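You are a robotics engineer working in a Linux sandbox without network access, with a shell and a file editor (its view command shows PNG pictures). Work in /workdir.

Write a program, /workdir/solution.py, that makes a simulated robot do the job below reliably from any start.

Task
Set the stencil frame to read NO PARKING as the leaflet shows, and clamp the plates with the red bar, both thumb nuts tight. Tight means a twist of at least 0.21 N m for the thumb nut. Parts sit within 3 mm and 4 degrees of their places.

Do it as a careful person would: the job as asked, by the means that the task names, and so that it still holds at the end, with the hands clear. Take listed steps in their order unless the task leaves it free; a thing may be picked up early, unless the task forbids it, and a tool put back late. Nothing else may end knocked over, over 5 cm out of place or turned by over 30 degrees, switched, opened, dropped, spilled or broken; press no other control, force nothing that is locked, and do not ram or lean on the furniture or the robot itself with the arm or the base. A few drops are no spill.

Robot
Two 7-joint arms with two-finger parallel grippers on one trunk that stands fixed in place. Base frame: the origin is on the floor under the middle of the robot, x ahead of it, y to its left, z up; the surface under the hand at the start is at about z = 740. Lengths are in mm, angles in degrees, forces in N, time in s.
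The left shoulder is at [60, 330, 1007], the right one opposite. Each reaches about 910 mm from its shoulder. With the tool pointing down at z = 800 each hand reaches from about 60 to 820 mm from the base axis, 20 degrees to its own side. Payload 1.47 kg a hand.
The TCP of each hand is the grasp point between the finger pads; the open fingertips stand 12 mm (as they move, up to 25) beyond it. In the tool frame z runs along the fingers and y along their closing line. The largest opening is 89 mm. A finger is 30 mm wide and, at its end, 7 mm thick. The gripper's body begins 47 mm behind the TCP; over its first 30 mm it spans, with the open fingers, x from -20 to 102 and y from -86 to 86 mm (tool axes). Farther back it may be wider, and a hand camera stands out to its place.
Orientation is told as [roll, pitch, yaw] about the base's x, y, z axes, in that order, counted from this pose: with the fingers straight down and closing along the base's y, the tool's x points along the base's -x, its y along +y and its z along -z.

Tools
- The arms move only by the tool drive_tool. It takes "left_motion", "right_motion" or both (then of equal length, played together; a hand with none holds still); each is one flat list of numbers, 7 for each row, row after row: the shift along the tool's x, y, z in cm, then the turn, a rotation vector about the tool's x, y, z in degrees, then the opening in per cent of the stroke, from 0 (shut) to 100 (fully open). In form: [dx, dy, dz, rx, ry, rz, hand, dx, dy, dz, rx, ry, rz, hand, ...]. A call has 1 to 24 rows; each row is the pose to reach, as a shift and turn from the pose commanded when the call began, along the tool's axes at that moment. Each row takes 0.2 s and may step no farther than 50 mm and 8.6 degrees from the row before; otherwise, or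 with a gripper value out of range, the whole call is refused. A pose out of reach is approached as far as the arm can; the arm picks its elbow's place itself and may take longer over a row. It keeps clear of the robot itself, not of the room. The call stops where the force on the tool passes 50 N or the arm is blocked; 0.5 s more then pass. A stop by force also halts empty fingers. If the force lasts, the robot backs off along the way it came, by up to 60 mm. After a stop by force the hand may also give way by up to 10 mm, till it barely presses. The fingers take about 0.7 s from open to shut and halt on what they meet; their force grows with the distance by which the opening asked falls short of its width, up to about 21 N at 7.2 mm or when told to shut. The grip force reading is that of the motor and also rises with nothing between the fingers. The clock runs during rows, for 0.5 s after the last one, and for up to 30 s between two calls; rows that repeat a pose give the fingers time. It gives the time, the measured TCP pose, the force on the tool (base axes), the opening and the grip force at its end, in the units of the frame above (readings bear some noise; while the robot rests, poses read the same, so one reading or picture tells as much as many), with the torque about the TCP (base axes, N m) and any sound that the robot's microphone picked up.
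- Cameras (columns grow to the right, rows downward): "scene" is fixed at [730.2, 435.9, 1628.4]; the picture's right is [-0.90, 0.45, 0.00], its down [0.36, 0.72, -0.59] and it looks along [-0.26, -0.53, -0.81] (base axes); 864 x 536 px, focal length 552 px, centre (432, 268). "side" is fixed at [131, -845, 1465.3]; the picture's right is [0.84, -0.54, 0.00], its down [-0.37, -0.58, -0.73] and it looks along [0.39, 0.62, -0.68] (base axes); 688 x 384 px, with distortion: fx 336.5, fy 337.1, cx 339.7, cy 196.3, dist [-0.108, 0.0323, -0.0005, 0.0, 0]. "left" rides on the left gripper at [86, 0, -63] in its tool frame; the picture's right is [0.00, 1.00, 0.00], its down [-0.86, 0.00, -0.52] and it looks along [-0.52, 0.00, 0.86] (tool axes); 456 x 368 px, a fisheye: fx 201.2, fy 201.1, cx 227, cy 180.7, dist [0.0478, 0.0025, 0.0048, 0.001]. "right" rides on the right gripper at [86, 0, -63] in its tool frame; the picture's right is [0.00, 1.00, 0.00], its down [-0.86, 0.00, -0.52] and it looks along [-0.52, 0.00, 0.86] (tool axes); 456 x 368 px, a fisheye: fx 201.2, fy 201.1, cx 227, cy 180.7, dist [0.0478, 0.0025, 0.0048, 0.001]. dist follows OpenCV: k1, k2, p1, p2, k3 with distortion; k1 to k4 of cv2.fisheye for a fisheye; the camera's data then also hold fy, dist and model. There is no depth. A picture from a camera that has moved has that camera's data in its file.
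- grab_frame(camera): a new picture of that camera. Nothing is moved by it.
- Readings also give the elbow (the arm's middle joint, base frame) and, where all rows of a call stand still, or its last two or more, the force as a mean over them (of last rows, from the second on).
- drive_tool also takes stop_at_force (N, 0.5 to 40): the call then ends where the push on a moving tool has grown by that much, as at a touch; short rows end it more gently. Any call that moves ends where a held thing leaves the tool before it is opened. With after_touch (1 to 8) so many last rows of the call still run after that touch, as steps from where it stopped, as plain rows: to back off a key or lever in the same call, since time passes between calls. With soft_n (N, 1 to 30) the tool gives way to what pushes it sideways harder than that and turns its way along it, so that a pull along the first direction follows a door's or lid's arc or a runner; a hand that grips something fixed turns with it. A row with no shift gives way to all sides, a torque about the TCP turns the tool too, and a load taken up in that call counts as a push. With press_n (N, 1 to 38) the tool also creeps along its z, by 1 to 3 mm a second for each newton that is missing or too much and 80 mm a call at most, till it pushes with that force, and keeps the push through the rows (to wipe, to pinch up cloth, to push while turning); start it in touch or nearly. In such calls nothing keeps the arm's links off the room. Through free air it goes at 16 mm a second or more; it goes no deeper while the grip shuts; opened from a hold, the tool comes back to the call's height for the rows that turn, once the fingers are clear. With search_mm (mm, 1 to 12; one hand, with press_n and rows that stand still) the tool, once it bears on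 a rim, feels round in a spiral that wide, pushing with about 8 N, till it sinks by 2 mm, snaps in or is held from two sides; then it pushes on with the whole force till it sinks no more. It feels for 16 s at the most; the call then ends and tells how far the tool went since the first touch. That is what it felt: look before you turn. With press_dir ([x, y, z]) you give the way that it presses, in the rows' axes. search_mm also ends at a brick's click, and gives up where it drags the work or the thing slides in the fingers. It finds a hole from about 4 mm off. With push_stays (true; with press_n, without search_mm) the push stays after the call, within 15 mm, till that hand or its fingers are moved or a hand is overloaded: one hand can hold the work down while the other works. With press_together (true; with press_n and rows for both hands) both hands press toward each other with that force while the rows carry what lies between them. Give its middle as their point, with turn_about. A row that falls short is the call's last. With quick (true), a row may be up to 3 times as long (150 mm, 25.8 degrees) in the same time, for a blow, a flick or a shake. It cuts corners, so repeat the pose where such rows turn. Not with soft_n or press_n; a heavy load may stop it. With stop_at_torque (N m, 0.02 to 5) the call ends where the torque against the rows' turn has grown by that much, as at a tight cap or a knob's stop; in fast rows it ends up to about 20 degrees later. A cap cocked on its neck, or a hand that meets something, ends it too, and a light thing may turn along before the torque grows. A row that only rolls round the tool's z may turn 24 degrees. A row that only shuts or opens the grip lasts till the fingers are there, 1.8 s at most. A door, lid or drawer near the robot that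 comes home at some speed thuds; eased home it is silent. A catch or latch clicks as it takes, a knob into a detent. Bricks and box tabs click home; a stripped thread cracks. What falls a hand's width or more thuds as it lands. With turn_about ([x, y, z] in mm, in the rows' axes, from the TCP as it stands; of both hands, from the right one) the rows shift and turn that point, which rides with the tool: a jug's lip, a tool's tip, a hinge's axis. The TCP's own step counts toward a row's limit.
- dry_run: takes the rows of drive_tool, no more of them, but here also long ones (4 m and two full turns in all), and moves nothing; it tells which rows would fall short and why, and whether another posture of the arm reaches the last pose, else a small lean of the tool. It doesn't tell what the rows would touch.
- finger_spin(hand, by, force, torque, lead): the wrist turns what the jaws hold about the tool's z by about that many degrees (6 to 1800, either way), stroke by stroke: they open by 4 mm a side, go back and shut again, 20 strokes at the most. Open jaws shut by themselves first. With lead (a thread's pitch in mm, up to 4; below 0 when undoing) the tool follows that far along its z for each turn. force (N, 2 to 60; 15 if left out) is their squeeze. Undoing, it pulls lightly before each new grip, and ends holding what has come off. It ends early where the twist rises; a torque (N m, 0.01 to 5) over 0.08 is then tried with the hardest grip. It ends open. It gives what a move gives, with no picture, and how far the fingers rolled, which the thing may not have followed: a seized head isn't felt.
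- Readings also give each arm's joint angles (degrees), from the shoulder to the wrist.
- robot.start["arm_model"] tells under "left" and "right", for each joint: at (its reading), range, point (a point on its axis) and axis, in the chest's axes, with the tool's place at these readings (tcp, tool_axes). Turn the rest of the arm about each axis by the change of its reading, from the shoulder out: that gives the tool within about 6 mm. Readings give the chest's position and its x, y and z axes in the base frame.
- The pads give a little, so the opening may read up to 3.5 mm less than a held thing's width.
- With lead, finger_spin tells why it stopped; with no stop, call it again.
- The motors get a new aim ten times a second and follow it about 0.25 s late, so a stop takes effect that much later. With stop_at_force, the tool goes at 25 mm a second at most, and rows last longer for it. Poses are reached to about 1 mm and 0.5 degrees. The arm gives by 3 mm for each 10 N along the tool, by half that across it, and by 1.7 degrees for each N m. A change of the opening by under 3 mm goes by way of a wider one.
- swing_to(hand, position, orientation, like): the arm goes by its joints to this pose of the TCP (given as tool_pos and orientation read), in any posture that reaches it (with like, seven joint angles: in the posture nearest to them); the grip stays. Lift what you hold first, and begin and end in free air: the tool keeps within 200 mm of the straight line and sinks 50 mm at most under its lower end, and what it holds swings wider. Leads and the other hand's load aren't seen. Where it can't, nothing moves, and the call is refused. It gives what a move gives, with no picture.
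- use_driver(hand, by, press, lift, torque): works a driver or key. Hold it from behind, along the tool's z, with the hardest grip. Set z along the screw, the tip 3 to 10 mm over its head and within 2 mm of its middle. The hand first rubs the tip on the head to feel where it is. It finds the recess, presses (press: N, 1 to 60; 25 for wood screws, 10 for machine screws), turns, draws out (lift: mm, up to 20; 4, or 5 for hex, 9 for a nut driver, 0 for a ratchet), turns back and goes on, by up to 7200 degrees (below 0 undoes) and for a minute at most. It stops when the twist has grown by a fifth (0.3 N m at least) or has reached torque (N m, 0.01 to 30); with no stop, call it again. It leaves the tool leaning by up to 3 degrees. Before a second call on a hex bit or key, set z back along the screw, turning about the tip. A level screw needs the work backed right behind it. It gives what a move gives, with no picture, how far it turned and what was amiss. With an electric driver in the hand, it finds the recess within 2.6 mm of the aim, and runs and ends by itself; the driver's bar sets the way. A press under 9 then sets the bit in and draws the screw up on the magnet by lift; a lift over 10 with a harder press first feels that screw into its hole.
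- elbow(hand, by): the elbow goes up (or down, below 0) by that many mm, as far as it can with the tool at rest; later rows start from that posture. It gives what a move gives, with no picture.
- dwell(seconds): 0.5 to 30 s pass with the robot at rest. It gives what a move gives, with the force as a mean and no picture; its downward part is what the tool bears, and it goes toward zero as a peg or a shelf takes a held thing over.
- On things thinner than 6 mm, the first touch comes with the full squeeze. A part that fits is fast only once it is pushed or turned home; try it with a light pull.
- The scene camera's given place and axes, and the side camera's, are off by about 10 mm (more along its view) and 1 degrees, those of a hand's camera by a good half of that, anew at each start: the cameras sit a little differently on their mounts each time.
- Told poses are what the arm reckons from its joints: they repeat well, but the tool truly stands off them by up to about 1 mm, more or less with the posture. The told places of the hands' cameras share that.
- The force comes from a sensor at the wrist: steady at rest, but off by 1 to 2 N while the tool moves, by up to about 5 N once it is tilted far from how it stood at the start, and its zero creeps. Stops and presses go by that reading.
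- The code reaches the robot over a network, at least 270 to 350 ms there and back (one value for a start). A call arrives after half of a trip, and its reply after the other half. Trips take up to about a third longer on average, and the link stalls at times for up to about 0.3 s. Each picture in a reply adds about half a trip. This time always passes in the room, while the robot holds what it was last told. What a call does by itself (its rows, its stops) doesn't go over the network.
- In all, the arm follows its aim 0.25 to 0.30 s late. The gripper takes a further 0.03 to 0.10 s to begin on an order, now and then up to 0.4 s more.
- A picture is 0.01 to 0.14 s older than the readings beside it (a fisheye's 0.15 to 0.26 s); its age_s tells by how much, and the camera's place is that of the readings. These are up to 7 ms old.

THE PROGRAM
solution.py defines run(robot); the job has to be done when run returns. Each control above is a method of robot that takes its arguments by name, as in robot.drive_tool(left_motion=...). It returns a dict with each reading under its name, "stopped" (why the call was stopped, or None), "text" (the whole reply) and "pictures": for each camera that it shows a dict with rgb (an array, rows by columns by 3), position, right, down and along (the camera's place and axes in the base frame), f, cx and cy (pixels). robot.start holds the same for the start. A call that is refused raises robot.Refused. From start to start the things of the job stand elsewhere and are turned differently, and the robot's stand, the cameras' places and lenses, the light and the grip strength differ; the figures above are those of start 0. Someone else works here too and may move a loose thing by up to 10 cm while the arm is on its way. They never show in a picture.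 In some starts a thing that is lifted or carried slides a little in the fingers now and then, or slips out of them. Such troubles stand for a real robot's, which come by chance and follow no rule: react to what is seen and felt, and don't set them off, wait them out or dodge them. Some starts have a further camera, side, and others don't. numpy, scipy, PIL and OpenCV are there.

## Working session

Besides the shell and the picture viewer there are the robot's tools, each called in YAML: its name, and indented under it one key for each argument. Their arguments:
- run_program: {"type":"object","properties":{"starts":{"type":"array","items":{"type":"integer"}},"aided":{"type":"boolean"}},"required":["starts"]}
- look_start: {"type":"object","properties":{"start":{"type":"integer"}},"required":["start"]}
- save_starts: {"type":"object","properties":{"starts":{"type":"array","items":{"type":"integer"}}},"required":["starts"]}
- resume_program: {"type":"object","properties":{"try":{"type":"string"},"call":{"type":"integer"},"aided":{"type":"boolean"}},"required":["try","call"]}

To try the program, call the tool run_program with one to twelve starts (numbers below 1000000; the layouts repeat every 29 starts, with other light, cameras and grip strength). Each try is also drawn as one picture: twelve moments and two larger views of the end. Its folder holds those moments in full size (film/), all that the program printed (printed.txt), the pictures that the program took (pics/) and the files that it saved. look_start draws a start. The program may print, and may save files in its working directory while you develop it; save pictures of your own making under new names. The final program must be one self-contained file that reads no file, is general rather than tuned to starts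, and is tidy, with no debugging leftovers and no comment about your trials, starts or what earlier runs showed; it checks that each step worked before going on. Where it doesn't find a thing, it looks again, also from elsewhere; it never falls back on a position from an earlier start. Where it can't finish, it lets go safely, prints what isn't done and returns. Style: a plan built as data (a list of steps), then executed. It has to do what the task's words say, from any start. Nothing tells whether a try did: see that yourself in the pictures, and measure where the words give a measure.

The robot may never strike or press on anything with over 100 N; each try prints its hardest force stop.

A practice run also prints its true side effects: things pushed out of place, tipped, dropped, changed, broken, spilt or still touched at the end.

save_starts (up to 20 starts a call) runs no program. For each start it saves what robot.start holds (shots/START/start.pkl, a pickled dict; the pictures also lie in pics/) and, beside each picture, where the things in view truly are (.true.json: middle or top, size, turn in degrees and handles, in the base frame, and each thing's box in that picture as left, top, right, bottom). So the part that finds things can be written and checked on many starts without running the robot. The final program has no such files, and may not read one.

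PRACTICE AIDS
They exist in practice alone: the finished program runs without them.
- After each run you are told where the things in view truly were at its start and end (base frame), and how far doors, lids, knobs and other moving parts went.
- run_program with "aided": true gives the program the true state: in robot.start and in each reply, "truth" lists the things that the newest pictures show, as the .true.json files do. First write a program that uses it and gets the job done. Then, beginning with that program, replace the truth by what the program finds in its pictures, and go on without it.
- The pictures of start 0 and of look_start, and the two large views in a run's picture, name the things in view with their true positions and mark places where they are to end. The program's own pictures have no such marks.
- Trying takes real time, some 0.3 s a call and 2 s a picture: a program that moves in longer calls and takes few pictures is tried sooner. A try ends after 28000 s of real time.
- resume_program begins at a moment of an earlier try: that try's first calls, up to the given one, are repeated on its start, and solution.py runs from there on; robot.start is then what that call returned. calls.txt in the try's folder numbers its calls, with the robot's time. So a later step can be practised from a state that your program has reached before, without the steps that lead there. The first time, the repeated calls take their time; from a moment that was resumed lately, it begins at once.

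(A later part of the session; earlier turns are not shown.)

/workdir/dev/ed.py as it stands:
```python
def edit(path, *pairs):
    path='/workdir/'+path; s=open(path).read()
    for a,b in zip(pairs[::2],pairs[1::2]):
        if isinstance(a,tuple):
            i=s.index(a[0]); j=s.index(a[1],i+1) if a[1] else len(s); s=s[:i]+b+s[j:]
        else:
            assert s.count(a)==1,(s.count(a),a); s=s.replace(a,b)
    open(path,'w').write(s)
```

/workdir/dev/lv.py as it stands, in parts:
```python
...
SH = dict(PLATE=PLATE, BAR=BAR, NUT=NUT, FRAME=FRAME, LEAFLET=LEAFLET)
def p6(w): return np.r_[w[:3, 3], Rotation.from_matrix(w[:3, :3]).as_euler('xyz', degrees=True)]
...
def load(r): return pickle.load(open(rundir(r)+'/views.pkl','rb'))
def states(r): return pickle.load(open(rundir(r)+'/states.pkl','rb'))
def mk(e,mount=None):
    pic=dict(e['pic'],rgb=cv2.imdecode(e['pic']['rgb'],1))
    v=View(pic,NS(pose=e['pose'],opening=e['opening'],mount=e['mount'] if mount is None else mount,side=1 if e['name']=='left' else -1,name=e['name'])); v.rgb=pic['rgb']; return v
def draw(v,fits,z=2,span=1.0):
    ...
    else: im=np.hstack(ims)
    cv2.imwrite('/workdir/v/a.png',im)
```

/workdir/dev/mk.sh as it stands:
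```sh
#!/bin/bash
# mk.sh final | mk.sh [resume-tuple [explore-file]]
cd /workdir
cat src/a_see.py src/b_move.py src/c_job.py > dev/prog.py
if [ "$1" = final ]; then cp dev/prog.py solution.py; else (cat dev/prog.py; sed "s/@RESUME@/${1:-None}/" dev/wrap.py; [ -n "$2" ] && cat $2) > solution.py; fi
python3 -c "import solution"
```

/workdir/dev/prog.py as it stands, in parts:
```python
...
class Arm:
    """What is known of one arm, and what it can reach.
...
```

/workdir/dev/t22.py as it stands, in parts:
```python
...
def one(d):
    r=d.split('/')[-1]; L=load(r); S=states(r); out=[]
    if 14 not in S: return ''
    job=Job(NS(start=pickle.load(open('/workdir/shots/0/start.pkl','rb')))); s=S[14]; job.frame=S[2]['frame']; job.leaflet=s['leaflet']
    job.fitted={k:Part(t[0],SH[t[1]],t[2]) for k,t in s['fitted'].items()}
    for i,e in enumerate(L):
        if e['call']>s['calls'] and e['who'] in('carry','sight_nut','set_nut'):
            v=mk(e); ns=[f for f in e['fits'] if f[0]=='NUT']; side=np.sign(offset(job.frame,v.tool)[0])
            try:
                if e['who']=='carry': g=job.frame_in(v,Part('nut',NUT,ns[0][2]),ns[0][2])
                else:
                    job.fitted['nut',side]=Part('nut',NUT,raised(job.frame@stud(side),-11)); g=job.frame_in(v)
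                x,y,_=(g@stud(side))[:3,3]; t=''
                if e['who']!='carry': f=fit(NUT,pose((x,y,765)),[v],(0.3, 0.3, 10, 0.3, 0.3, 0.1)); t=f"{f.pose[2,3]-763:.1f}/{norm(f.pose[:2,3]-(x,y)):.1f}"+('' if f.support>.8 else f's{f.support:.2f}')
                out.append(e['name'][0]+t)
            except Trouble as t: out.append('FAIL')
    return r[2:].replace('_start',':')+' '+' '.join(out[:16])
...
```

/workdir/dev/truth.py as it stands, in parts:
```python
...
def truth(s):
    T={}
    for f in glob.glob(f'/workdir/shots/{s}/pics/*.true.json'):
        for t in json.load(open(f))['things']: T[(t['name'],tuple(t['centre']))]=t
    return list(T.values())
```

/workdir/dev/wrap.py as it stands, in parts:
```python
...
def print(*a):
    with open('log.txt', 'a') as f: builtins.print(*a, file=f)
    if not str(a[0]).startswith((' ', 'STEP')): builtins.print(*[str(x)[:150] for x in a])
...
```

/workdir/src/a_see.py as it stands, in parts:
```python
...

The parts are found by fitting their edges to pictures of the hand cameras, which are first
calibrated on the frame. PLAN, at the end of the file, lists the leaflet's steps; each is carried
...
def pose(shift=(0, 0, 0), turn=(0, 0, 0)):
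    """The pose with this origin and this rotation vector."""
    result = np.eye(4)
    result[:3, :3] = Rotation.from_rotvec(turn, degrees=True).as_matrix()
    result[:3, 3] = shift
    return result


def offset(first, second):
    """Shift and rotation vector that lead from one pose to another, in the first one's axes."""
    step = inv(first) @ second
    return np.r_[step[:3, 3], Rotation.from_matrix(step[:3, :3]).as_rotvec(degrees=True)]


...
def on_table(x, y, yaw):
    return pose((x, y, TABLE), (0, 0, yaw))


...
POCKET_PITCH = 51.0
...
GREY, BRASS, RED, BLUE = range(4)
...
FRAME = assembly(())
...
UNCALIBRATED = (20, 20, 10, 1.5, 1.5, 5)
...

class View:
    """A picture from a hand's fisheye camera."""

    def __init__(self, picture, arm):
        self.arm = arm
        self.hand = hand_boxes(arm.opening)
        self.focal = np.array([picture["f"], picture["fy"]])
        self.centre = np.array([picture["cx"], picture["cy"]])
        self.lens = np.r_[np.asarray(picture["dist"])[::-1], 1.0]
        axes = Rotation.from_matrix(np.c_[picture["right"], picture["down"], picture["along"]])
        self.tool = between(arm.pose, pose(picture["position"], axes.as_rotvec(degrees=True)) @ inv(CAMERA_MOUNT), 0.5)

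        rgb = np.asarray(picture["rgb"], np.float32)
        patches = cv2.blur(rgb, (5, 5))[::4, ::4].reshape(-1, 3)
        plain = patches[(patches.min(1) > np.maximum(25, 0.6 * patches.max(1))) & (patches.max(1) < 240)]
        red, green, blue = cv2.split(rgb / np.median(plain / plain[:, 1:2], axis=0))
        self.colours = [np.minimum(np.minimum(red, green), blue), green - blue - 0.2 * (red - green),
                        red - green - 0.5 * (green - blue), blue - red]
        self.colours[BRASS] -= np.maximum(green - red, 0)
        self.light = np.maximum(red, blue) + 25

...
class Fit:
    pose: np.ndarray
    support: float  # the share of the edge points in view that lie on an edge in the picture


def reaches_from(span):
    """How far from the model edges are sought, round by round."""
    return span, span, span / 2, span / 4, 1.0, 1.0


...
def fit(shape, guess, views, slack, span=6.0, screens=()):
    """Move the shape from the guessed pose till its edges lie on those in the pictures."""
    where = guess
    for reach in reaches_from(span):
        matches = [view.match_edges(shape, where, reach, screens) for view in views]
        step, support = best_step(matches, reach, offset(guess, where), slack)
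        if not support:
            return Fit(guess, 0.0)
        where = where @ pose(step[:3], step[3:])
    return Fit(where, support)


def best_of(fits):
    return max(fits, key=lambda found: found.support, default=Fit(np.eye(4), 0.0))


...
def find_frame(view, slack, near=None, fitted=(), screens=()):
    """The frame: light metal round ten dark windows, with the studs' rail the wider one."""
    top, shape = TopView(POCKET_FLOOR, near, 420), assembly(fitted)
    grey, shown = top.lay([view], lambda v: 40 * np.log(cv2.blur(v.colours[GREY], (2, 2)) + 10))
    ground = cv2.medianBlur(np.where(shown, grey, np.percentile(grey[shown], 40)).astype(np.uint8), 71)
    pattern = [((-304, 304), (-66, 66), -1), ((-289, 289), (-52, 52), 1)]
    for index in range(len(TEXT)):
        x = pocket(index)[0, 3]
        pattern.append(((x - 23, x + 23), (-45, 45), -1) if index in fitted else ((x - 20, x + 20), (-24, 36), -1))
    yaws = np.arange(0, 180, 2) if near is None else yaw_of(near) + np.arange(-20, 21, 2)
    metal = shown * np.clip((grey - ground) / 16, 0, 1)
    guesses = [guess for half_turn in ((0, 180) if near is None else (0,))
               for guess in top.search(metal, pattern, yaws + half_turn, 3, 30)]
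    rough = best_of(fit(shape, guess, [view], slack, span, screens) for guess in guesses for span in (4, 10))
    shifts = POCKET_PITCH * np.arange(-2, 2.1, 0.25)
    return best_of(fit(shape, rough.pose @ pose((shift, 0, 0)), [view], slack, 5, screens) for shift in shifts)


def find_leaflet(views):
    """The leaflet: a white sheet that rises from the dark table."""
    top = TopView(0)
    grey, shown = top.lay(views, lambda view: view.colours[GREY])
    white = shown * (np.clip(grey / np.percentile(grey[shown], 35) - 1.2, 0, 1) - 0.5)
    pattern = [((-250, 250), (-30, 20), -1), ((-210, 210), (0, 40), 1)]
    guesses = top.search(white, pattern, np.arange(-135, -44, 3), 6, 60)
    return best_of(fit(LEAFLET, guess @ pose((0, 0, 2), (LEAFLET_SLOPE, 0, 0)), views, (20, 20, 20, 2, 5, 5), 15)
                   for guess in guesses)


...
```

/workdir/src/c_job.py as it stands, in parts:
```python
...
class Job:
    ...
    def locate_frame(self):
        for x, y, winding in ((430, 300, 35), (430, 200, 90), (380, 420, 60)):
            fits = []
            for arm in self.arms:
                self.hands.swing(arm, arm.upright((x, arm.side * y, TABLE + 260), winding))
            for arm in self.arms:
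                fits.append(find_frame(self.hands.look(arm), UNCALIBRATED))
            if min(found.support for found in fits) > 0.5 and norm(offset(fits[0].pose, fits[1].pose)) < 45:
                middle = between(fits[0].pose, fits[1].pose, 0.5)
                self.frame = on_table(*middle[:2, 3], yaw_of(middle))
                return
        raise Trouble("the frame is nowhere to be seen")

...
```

save_starts:
  starts: [7100,7101,7102,7103,7104,7105,7106,7107,7108,7109,7110,7111,7112,7113,7114,7115,7116,7117,7118,7119]

```text
shots/7100: start.pkl, pics/000_scene.true.json, pics/000_right.true.json, pics/000_left.true.json, pics/000_side.true.json
shots/7101: start.pkl, pics/000_scene.true.json, pics/000_right.true.json, pics/000_left.true.json, pics/000_side.true.json
shots/7102: start.pkl, pics/000_scene.true.json, pics/000_right.true.json, pics/000_left.true.json, pics/000_side.true.json
shots/7103: start.pkl, pics/000_scene.true.json, pics/000_right.true.json, pics/000_left.true.json, pics/000_side.true.json
shots/7104: start.pkl, pics/000_scene.true.json, pics/000_right.true.json, pics/000_left.true.json, pics/000_side.true.json
shots/7105: start.pkl, pics/000_scene.true.json, pics/000_right.true.json, pics/000_left.true.json, pics/000_side.true.json
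shots/7106: start.pkl, pics/000_scene.true.json, pics/000_right.true.json, pics/000_left.true.json, pics/000_side.true.json
shots/7107: start.pkl, pics/000_scene.true.json, pics/000_right.true.json, pics/000_left.true.json, pics/000_side.true.json
shots/7108: start.pkl, pics/000_scene.true.json, pics/000_right.true.json, pics/000_left.true.json, pics/000_side.true.json
shots/7109: start.pkl, pics/000_scene.true.json, pics/000_right.true.json, pics/000_left.true.json, pics/000_side.true.json
shots/7110: start.pkl, pics/000_scene.true.json, pics/000_right.true.json, pics/000_left.true.json, pics/000_side.true.json
shots/7111: start.pkl, pics/000_scene.true.json, pics/000_right.true.json, pics/000_left.true.json, pics/000_side.true.json
shots/7112: start.pkl, pics/000_scene.true.json, pics/000_right.true.json, pics/000_left.true.json, pics/000_side.true.json
shots/7113: start.pkl, pics/000_scene.true.json, pics/000_right.true.json, pics/000_left.true.json, pics/000_side.true.json
shots/7114: start.pkl, pics/000_scene.true.json, pics/000_right.true.json, pics/000_left.true.json, pics/000_side.true.json
shots/7115: start.pkl, pics/000_scene.true.json, pics/000_right.true.json, pics/000_left.true.json, pics/000_side.true.json
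shots/7116: start.pkl, pics/000_scene.true.json, pics/000_right.true.json, pics/000_left.true.json, pics/000_side.true.json
shots/7117: start.pkl, pics/000_scene.true.json, pics/000_right.true.json, pics/000_left.true.json, pics/000_side.true.json
shots/7118: start.pkl, pics/000_scene.true.json, pics/000_right.true.json, pics/000_left.true.json, pics/000_side.true.json
shots/7119: start.pkl, pics/000_scene.true.json, pics/000_right.true.json, pics/000_left.true.json, pics/000_side.true.json
```

```bash
cd /workdir/dev; cat > t31.py <<'EOF'
from lv import *
R=[]
def stats(rgb):
    f=np.asarray(rgb,np.float32); p=cv2.blur(f,(5,5))[::4,::4].reshape(-1,3); p=p[(p.max(1)>25)&(p.max(1)<245)]
    c=np.median(p/np.maximum(p[:,1:2],1),0); b=np.median(f[352:366,150:300].reshape(-1,3),0)
    g=f[40:200,100:350]; noise=np.median(np.abs(g-cv2.blur(g,(3,3))))
    return np.r_[c[0],c[2],b[0]/b[1],b[2]/b[1],b.max(),np.median(g[...,1]),noise,(f.max(2)>250).mean()]
for d in glob.glob('/workdir/shots/*'):
    s=pickle.load(open(d+'/start.pkl','rb'))
    for n in ('left','right'): R.append((d.split('/')[-1]+n[0],s['pictures'][n]['rgb'],stats(s['pictures'][n]['rgb'])))
for d in glob.glob('/workdir/runs/0[12][60]_*[0-9][0-9][0-9]'):
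    for e in load(d.split('/')[-1])[:2]: rgb=mk(e).rgb; R.append((d.split('start')[-1]+e['name'][0],rgb,stats(rgb)))
A=np.array([r[2] for r in R]); print(len(A)); print(np.percentile(A,[0,2,10,50,90,98,100],axis=0))
ims=[]
for nm,key in (('warm',-A[:,0]/A[:,1]),('cold',A[:,0]/A[:,1]),('dark',A[:,5]),('sat',-A[:,7]),('noisy',-A[:,6]/A[:,5])):
    o=np.argsort(key); print(nm,[(R[i][0],round(float(abs(key[i])),2)) for i in o[:9]])
    ims.append(np.hstack([cv2.putText(np.ascontiguousarray(np.asarray(R[i][1])[...,::-1]),R[i][0],(5,20),0,.7,(0,255,0),2) for i in o[:5]]))
cv2.imwrite('/workdir/v/a.png',cv2.resize(np.vstack(ims),None,fx=.8,fy=.8,interpolation=cv2.INTER_AREA))
EOF
python3 t31.py
```

```text
378
[[  0.92   0.7    0.92   0.75  76.5   36.     0.44   0.  ]
 [  0.97   0.83   0.95   0.85  95.    55.     0.56   0.  ]
 [  0.99   0.87   0.99   0.88 113.    60.     0.67   0.  ]
 [  1.04   0.91   1.03   0.94 148.    70.     0.89   0.  ]
 [  1.1    0.96   1.09   0.98 175.3   82.     1.44   0.  ]
 [  1.14   0.98   1.13   1.01 202.    92.46   1.67   0.02]
 [  1.54   1.01   1.47   1.03 217.    97.     1.89   0.05]]
warm [('32r', 2.19), ('584r', 2.15), ('63r', 1.47), ('300l', 1.46), ('7006l', 1.4), ('7115l', 1.38), ('583r', 1.38), ('7052l', 1.36), ('7046l', 1.35)]
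cold [('7099r', 0.92), ('7041l', 0.97), ('7056l', 0.97), ('7023r', 0.98), ('140r', 0.98), ('13r', 0.99), ('7091r', 0.99), ('7077r', 0.99), ('7019r', 0.99)]
dark [('7001l', 36.0), ('299r', 52.0), ('7078r', 54.0), ('7087l', 55.0), ('7098r', 55.0), ('7114r', 55.0), ('53r', 55.0), ('7052l', 55.0), ('7110l', 55.0)]
sat [('311r', 0.05), ('32r', 0.05), ('111r', 0.03), ('318l', 0.03), ('584r', 0.02), ('7024r', 0.02), ('300l', 0.02), ('7111r', 0.02), ('7117r', 0.02)]
noisy [('7096r', 0.03), ('12r', 0.03), ('53l', 0.03), ('7010r', 0.03), ('7098r', 0.03), ('7016l', 0.03), ('7090r', 0.03), ('7022r', 0.03), ('7069r', 0.03)]
```

View /workdir/v/a.png

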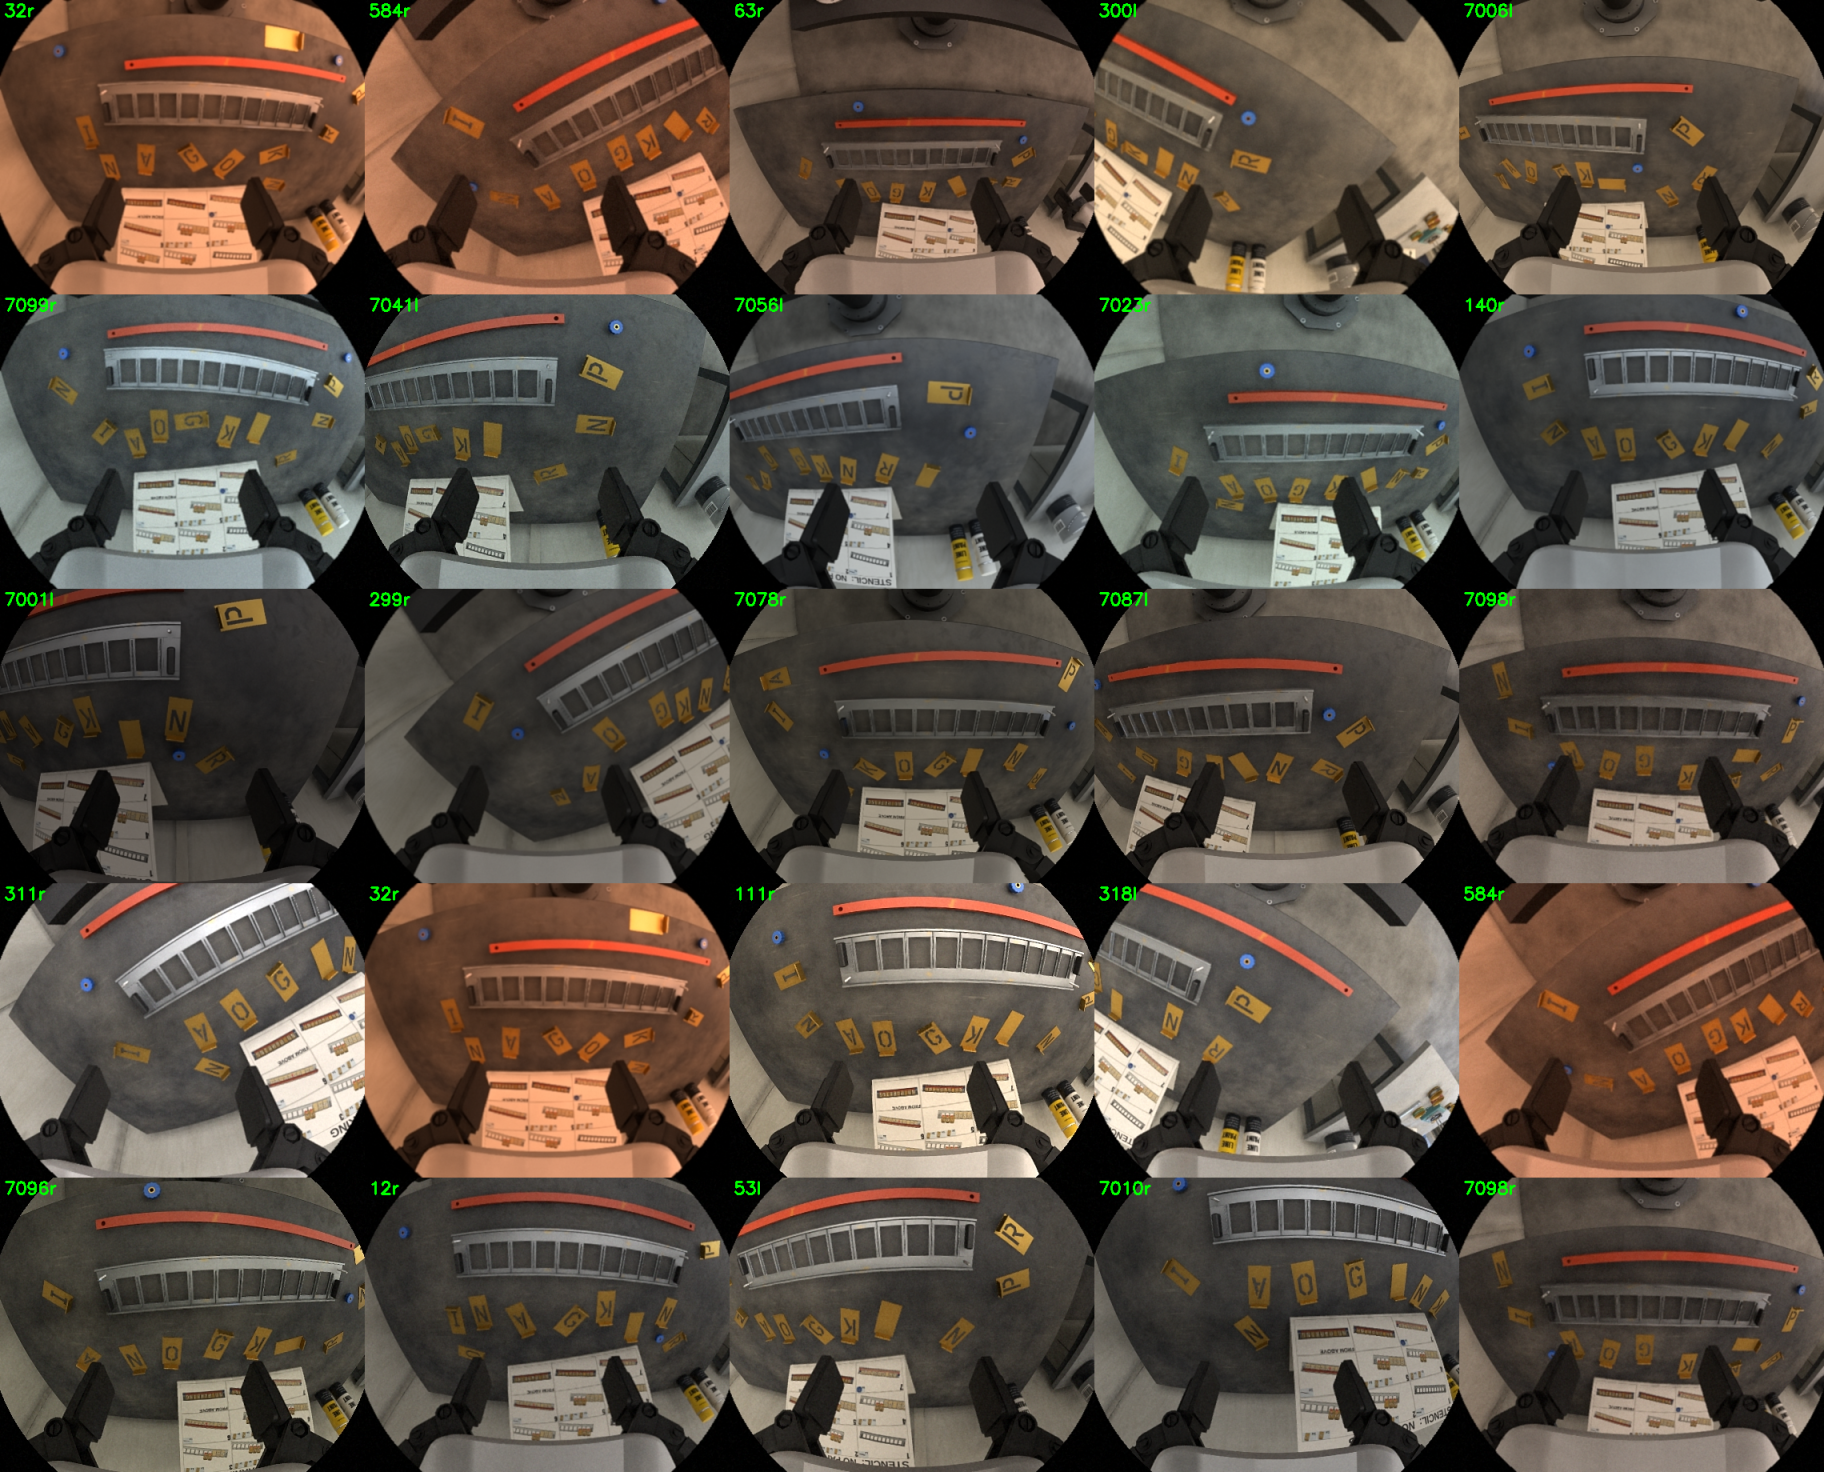

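```bash
cd /workdir/dev; cat t14.py; cp prog.py prog_020.py; python3 - <<'EOF'
from ed import edit
edit('src/a_see.py',('        rgb = np.asarray(picture["rgb"], np.float32)','        self.colours = ['),'''        red, green, blue = cv2.split(balanced(np.asarray(picture["rgb"], np.float32)))
''','class View:','''def balanced(rgb):
    """A hand's picture freed of its colour cast, and brightened if it is dark."""
    body = np.median(np.array_split(rgb[-12:], 3, axis=1)[1], axis=(0, 1))  # the gripper's grey body
    patches = cv2.blur(rgb, (5, 5))[::4, ::4].reshape(-1, 3)
    shades = patches / body
    grey = patches[(shades.min(1) > np.maximum(0.17, 0.7 * shades.max(1))) & (patches.max(1) < 240)]
    return rgb / np.median(grey / grey[:, 1:2], axis=0) * max(1, 60 / np.median(grey[:, 1]))


class View:''')
EOF
./mk.sh; python3 - <<'EOF'
from lv import *
for r in ['020_start584','016_start299','016_start311','016_start300','016_start5','020_start583','016_start318']:
    L=load(r)
    for n in ('left','right'):
        A=[]
        for e in L[:90]:
            if e['name']!=n: continue
            rgb=cv2.imdecode(e['pic']['rgb'],1).astype(np.float32); b=balanced(rgb); g=b.sum((0,1))/rgb.sum((0,1)); A.append([g[0]/g[1],g[2]/g[1],g[1],np.median(rgb[-12:,152:304],axis=(0,1)).max()])
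        print(r,n,b.dtype,*np.percentile(A,[0,50,100],axis=0).T)
EOF
```

```text
from lv import *
from truth import truth
from multiprocessing import Pool
def one(d):
    r=d.split('/')[-1]
    L=load(r); S=states(r); s=S[2]; V=[mk(e,s['mounts'][e['name']=='right']) for e in L if e['who']=='survey']
    screens=[(s['leaflet'],LEAFLET.boxes),(s['frame'],FRAME.screens)]
    n=int(r.split('start')[1])%29; T=truth(n); out=[r]
    for k in (29,58,87,116):
        try: T+=[t for t in truth(n+k) if not any(u['name']==t['name'] and norm(np.subtract(u['centre'],t['centre']))<25 for u in T)]
        except Exception: pass
    P=find_plates(V,screens)+find_nuts(V,screens)+find_bar(V,screens)
    out.append(''.join(sorted(p.name[0] for p in P)))
    for p in P:
        t=min(T,key=lambda t: norm(p.pose[:2,3]-t['centre'][:2])); w=on_table(*t['centre'][:2],t['yaw']); o=offset(w,p.pose)
        if norm(o[:3])>4 or tilt_of(p.pose)>3: out.append(f"\n   {p.name}/{t['name']} {o[:3]} {tilt_of(p.pose):.0f}")
    return ' '.join(out)
if __name__=='__main__':
    for r in Pool(2).imap(one,sorted(glob.glob('/workdir/runs/'+(sys.argv[1] if sys.argv[1:] else '01[014]')+'*'))): print(r)
020_start584 left float32 [1.   1.01 1.01] [1.05 1.07 1.09] [1. 1. 1.] [105. 139. 176.]
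020_start584 right float32 [0.64 0.65 0.65] [1.36 1.38 1.4 ] [1.   1.   1.09] [135. 165. 231.]
016_start299 left float32 [0.96 0.97 0.98] [1.04 1.06 1.09] [1.   1.   1.08] [72. 81. 93.]
016_start299 right float32 [0.95 0.96 0.96] [1.06 1.08 1.09] [1.   1.03 1.28] [ 80.  101.5 143. ]
016_start311 left float32 [0.98 0.99 1.  ] [0.96 0.98 1.01] [1.   1.   1.13] [ 90.  114.5 158. ]
016_start311 right float32 [0.95 0.96 0.96] [1.03 1.05 1.06] [1. 1. 1.] [ 49.    94.25 218.  ]
016_start300 left float32 [0.85 0.86 0.87] [1.21 1.24 1.28] [1.   1.   1.11] [ 48.5  83.  193. ]
016_start300 right float32 [0.95 0.95 0.96] [1.13 1.15 1.17] [1. 1. 1.] [100. 129. 197.]
016_start5 left float32 [1.01 1.02 1.02] [1.05 1.06 1.1 ] [1.   1.   1.18] [ 82.  106.5 194. ]
016_start5 right float32 [0.97 0.97 0.98] [1.08 1.1  1.12] [1.   1.   1.16] [ 66. 120. 220.]
020_start583 left float32 [0.88 0.89 0.9 ] [1.16 1.17 1.2 ] [1.   1.   1.05] [101.  117.5 170. ]
020_start583 right float32 [0.88 0.88 0.89] [1.18 1.21 1.24] [1.   1.   1.09] [ 95. 126. 172.]
016_start318 left float32 [0.95 0.95 0.96] [1.05 1.06 1.09] [1. 1. 1.] [124. 146. 202.]
016_start318 right float32 [1.   1.01 1.02] [1.02 1.04 1.06] [1. 1. 1.] [107. 128. 213.]
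```

```bash
cd /workdir/dev; cat truth.py; python3 - <<'EOF'
from ed import edit
edit('src/a_see.py','''    support: float  # the share of the edge points in view that lie on an edge in the picture
''','''    support: float  # the share of the edge points in view that lie on an edge in the picture
    in_view: int = 0

    def evidence(self):
        """How many more edge points speak for the pose than against it."""
        return (2 * self.support - 1) * self.in_view
''','    return Fit(where, support)\n','    return Fit(where, support, sum(len(found) for _, _, found in matches))\n',
'''    return best_of(fit(shape, rough.pose @ pose((shift, 0, 0)), [view], slack, 5, screens) for shift in shifts)
''','''    fits = [fit(shape, rough.pose @ pose((shift, 0, 0)), [view], slack, 5, screens) for shift in shifts]
    return max(fits, key=Fit.evidence)
''','shades = patches / body\n','shades = patches / (body + 1)\n')
EOF
./mk.sh; cat > t32.py <<'EOF'
from lv import *
import prog, prog_020
from truth import truth
from multiprocessing import Pool
def tf(n):
    t=[t for t in truth(n) if 'frame' in t['name']][0]; return on_table(*t['centre'][:2],t['yaw'])
def one(d):
    out=[]; r=d.split('/')[-1]
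    if 'shots' in d:
        s=pickle.load(open(d+'/start.pkl','rb')); F=tf(int(r)); E=[(s['pictures'][n],Arm(n,k,s)) for n,k in(('left',1),('right',-1))]
    else:
        F=states(r)[2]['frame']; E=[(dict(e['pic'],rgb=mk(e).rgb),mk(e).arm) for e in load(r) if e['who']=='locate_frame']
    for pic,arm in E:
        fs=[m.find_frame(m.View(pic,arm),UNCALIBRATED) for m in MODS]
        out.append((r+arm.name[0],[(round(float(f.support),2),*offset(F,f.pose)[[0,1,5]].round().astype(int).tolist()) for f in fs]))
    return out
MODS=(prog_020,prog) if 'old' in sys.argv else (prog,)
if __name__=='__main__':
  for D in (sorted(glob.glob('/workdir/runs/01[1456]*')+glob.glob('/workdir/runs/020*')),sorted(glob.glob('/workdir/shots/70[0-4]*'))+['/workdir/shots/32']):
    R=sum(Pool(2).map(one,D,1),[]); print(len(R))
    for n,fs in R:
        if any(f[0]<.6 or norm(f[1:])>30 for f in fs): print(n,*fs)
EOF
time OMP_NUM_THREADS=1 python3 t32.py old
```

```text
import json, glob
def truth(s):
    T={}
    for f in glob.glob(f'/workdir/shots/{s}/pics/*.true.json'):
        for t in json.load(open(f))['things']: T[(t['name'],tuple(t['centre']))]=t
    return list(T.values())
118
020_start584r (0.84, -50, -8, 0) (0.73, 2, -9, 0)
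020_start584r (0.84, -108, -7, 0) (0.77, -108, -6, 0)
020_start584l (0.09, -814, 51, 64) (0.07, -862, -38, 65)
Still running in the background as job /tmp/bash_jobs.1000/28fc3f941d1c (pid 8276).
```

```bash
cd /workdir/dev; python3 - <<'EOF'
from lv import *
L=load('020_start584'); F=states('020_start584')[2]['frame']; ims=[]
for i in (1,3,4):
    v=mk(L[i]); G=F@pose((0,-8,0))
    fs=[best_of(fit(FRAME,G@pose((x+d,0,0)),[v],UNCALIBRATED,5) for d in (-6,0,6)) for x in (-102,-51,0,51)]
    print(i,[(round(float(f.support),2),f.in_view,int(f.evidence())) for f in fs]); ims.append(draw(v,[(FRAME,fs[2].pose,())],2))
ims.append(cv2.cvtColor(cv2.resize(np.uint8(np.clip(mk(L[3]).colours[GREY]*1.7,0,255)),None,fx=2,fy=2),cv2.COLOR_GRAY2BGR))
cv2.imwrite('/workdir/v/a.png',np.vstack([np.hstack(ims[:2]),np.hstack(ims[2:])]))
EOF
```

```text
1 [(0.71, 294, 124), (0.75, 319, 157), (0.74, 356, 168), (0.68, 397, 141)]
3 [(0.76, 266, 138), (0.68, 299, 109), (0.74, 332, 162), (0.63, 364, 93)]
4 [(0.0, 0, 0), (0.0, 0, 0), (0.0, 0, 0), (0.0, 0, 0)]
```

View /workdir/v/a.png

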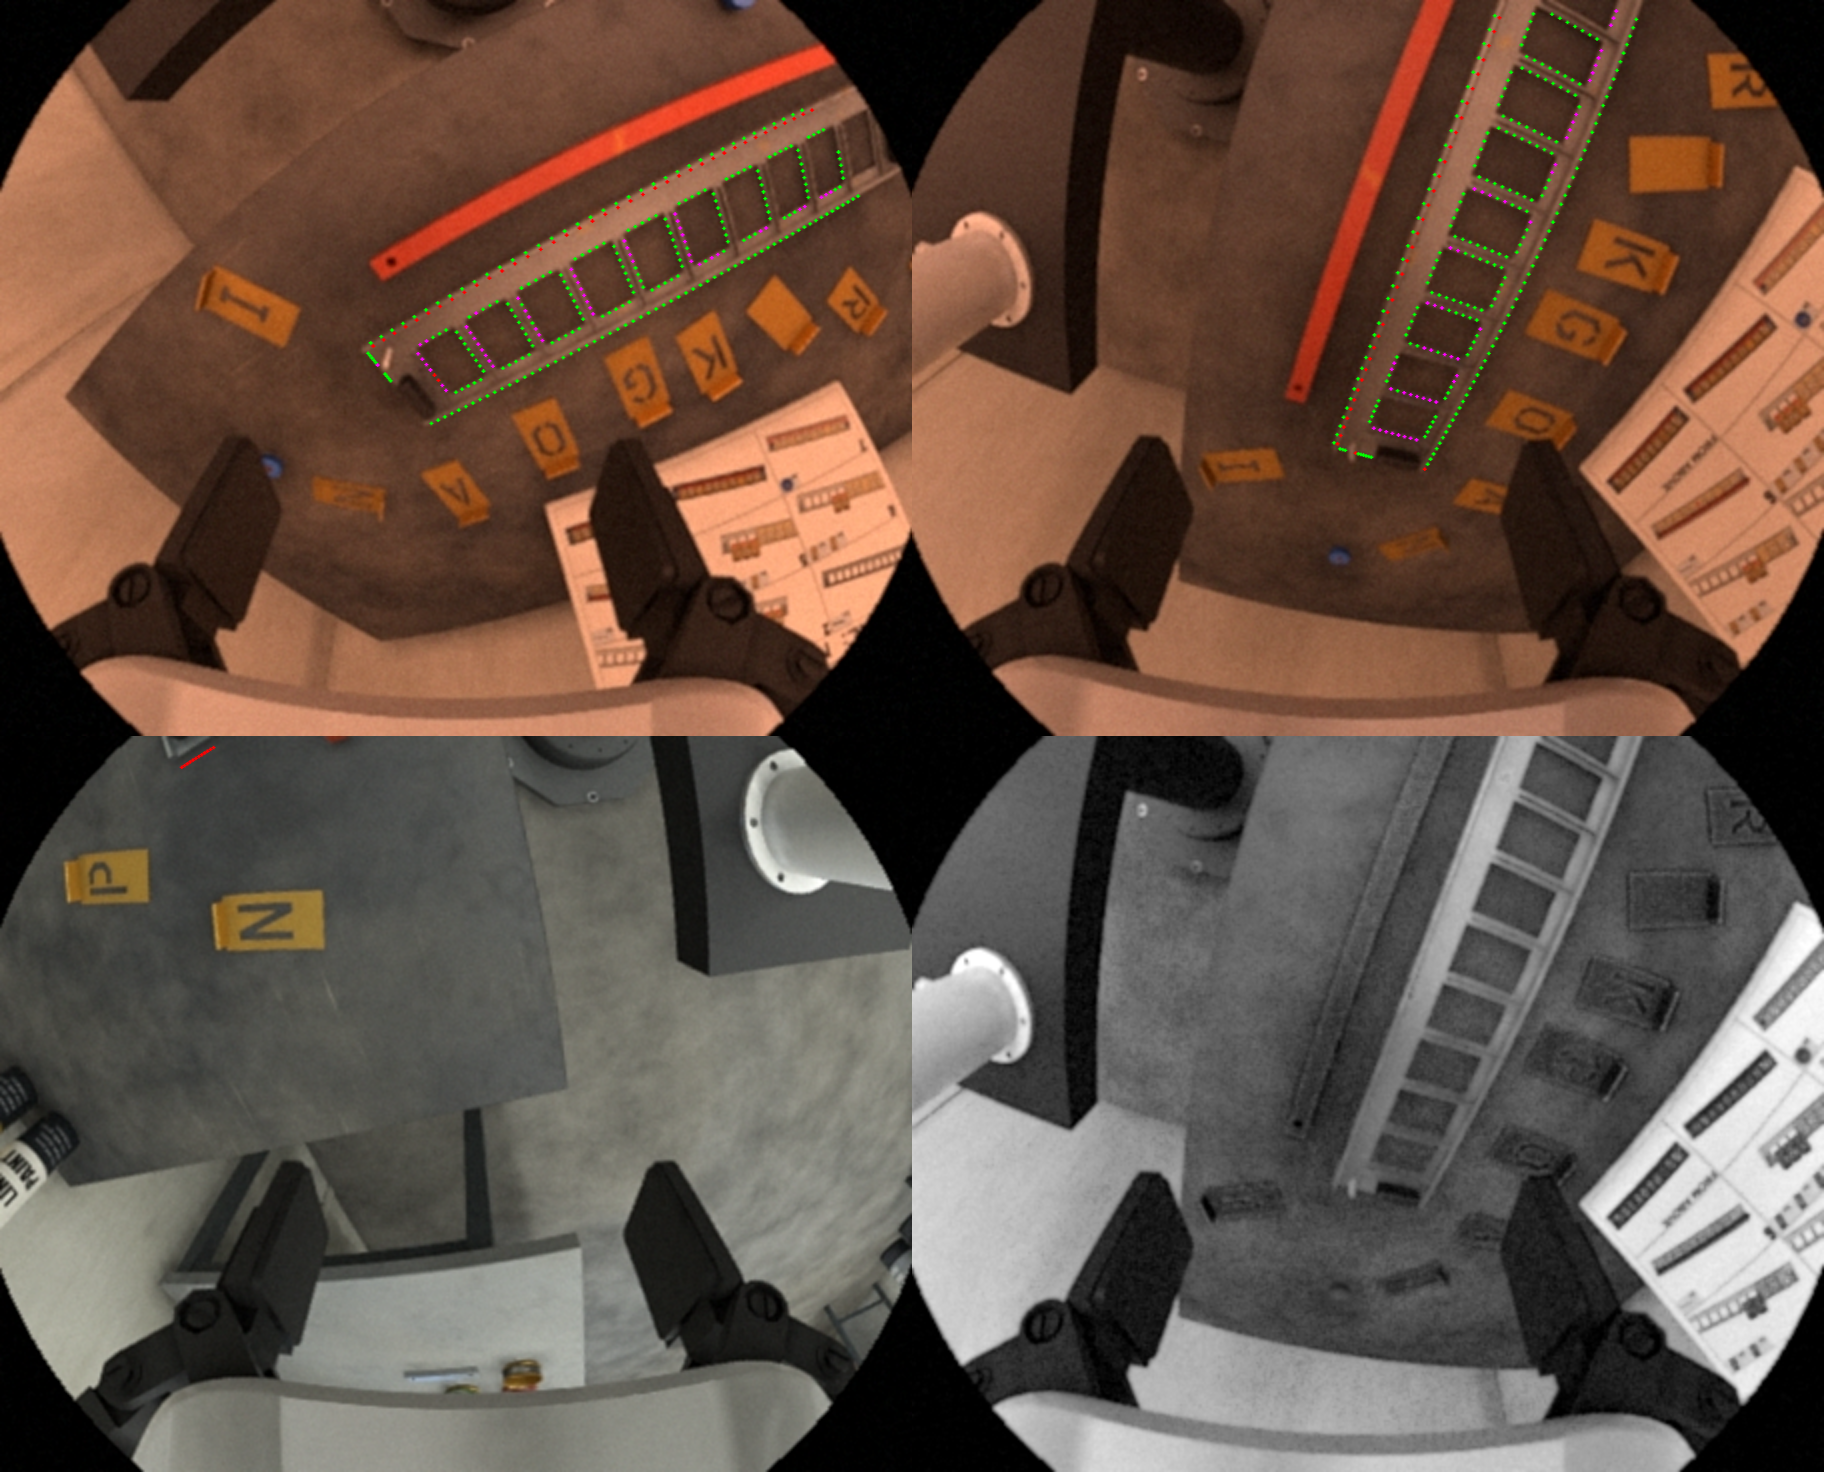

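```bash
sleep 200; cat /tmp/bash_jobs.1000/28fc3f941d1c/stdout | tail -n +8; cat /tmp/bash_jobs.1000/28fc3f941d1c/stderr | tail -5
```

```text
020_start584r (0.84, -50, -8, 0) (0.73, 2, -9, 0)
020_start584r (0.84, -108, -7, 0) (0.77, -108, -6, 0)
020_start584l (0.09, -814, 51, 64) (0.07, -862, -38, 65)
102

real	10m30.748s
user	19m49.635s
sys	0m34.823s
```

```bash
cd /workdir/dev; python3 - <<'EOF'
from ed import edit
edit('src/a_see.py',('    rough = best_of(fit(shape, guess, [view], slack, span','def find_leaflet'),'''    rough = max((fit(shape, guess, [view], slack, span, screens) for guess in guesses for span in (4, 10)),
                key=Fit.evidence, default=NO_FIT)
    shifted = [rough.pose @ pose((shift, 0, 0)) for shift in POCKET_PITCH * np.arange(-2.4, 2.5, 0.2)]
    return max((fit(shape, guess, [view], slack, 5, screens) for guess in shifted), key=Fit.evidence)


''','default=Fit(np.eye(4), 0.0))','default=NO_FIT)','''def reaches_from''','''NO_FIT = Fit(np.eye(4), 0.0)


def reaches_from''')
edit('src/c_job.py','(380, 420, 60)','(460, 220, 55)')
EOF
./mk.sh; python3 - <<'EOF'
from lv import *
L=load('020_start584')
for i in (1,3,5,7):
    f=find_frame(mk(L[i]),UNCALIBRATED); print(i,L[i]['name'],round(f.support,2),p6(f.pose))
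EOF
OMP_NUM_THREADS=1 python3 t14.py '0[12][60]'; cat > t33.py <<'EOF'
# replay the best logged fit of every view with the present code
from lv import *
for pat in sys.argv[1:]:
  D={}
  for d in sorted(glob.glob(f'/workdir/runs/{pat}*')):
    r=d.split('/')[-1]
    for i,e in enumerate(load(r)):
        if e['who'] in('survey','seek','look_round','locate_frame'): continue
        for s in ('PLATE','NUT','BAR'):
            F=[f for f in e['fits'] if f[0]==s and f[3]>.6]
            if not F or (s=='BAR' and e['who']!='lay_bar'): continue
            f=max(F,key=lambda f:f[3]); g=fit(SH[s],f[1],[mk(e)],f[4],f[5],[(w,SH[s].boxes if str(b)==str(SH[s].boxes) else b) for w,b in f[6]]); D.setdefault((e['who'],s),[]).append((f[3],g.support,norm(offset(f[2],g.pose))))
  for k,v in D.items(): v=np.array(v); print(pat,k,len(v),v.min(0)[:2],np.median(v,0),np.percentile(v[:,2],95).round(2))
EOF
python3 t33.py 020_start584 '0[12][60]'
```

```text
1 right 0.73 [ 506.08 -126.2   744.36    1.45   -0.02  -88.44]
3 right 0.75 [506.83 -66.79 742.48   3.25  -0.41 -88.57]
5 right 0.88 [ 509.54 -117.78  742.14    1.14   -0.76  -88.81]
7 right 0.74 [ 506.09 -125.32  744.54    1.56    0.02  -88.42]
010_start10  AGIKNNOPRbnn
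010_start24  AGIKNNOPRbnn
010_start28  AGIKNNOPRbnn
016_start18  AGIKNNOPRbnn 
   I/letter i plate [-3.    0.33 -3.43] 1 
   G/letter g plate [-4.54 -1.13 -0.06] 0
016_start23  AGIKNNOPRbnn
016_start27  AGIKNNOPRbnn
016_start290  AGIKNNOPRbnn 
   N/letter n plate [-0.74  2.29  4.46] 4
016_start292  AGIKNNOPRbnn
016_start299  AGIKNNOPRbnn
016_start300  AGIKNNOPRbnn
016_start304  AGIKNNOPRbnn
016_start311  AGIKNNOPRbnn
016_start314  AGIKNNOPRbnn
016_start318  AGIKNNOPRbnn
016_start5  AGIKNNOPRbnn 
   N/letter n plate [ 5.45 -0.18 -0.04] 0 
   A/letter a plate [ 3.26 -4.09 -0.06] 0 
   nut/thumb nut [4.66 0.35 0.  ] 0
020_start581  AGIKNNOPRbnn
020_start583  AGIKNNOPRbnn 
   N/letter n plate [-4.05  2.39  2.31] 3
020_start584  AGIKNNOPRbnn
020_start586  AGIKNNOPRbnn
020_start587  AGIKNNOPRbnn 
   P/letter p plate [-0.14 -1.54  1.1 ] 5
020_start588  AGIKNNOPRbnn
020_start591  AGIKNNOPRbnn
020_start592  AGIKNNOPRbnn
020_start593  AGIKNNOPRbnn
020_start595  AGIKNNOPRbnn 
   I/letter i plate [ 0.4  -1.18  0.17] 5
020_start596  AGIKNNOPRbnn
020_start597  AGIKNNOPRbnn
020_start584 ('pick', 'PLATE') 7 [0.97 0.85] [1.   1.   0.01] 0.88
020_start584 ('carry', 'PLATE') 7 [0.83 0.98] [0.98 1.   0.02] 1.34
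020_start584 ('set_plate', 'PLATE') 7 [0.7 0.8] [1.   0.98 0.06] 15.24
0[12][60] ('lay_bar', 'BAR') 82 [0.81 0.85] [0.99 1.   0.01] 1.5
0[12][60] ('pick', 'NUT') 49 [0.94 0.94] [0.98 0.98 0.  ] 0.02
0[12][60] ('carry', 'NUT') 49 [0.9  0.91] [0.97 0.97 0.02] 0.05
0[12][60] ('screw_on_nut', 'NUT') 10 [0.61 0.61] [0.9  0.9  0.01] 0.02
0[12][60] ('pick', 'PLATE') 270 [0.84 0.85] [1.   1.   0.01] 0.03
0[12][60] ('carry', 'PLATE') 248 [0.76 0.76] [1.   1.   0.02] 0.08
0[12][60] ('set_plate', 'PLATE') 239 [0.7 0.8] [1.   1.   0.04] 0.51
0[12][60] ('check_text', 'PLATE') 48 [0.98 0.94] [1.   1.   0.09] 0.23
0[12][60] ('set_nut', 'NUT') 378 [0.92 0.92] [0.97 0.97 0.  ] 0.01
```

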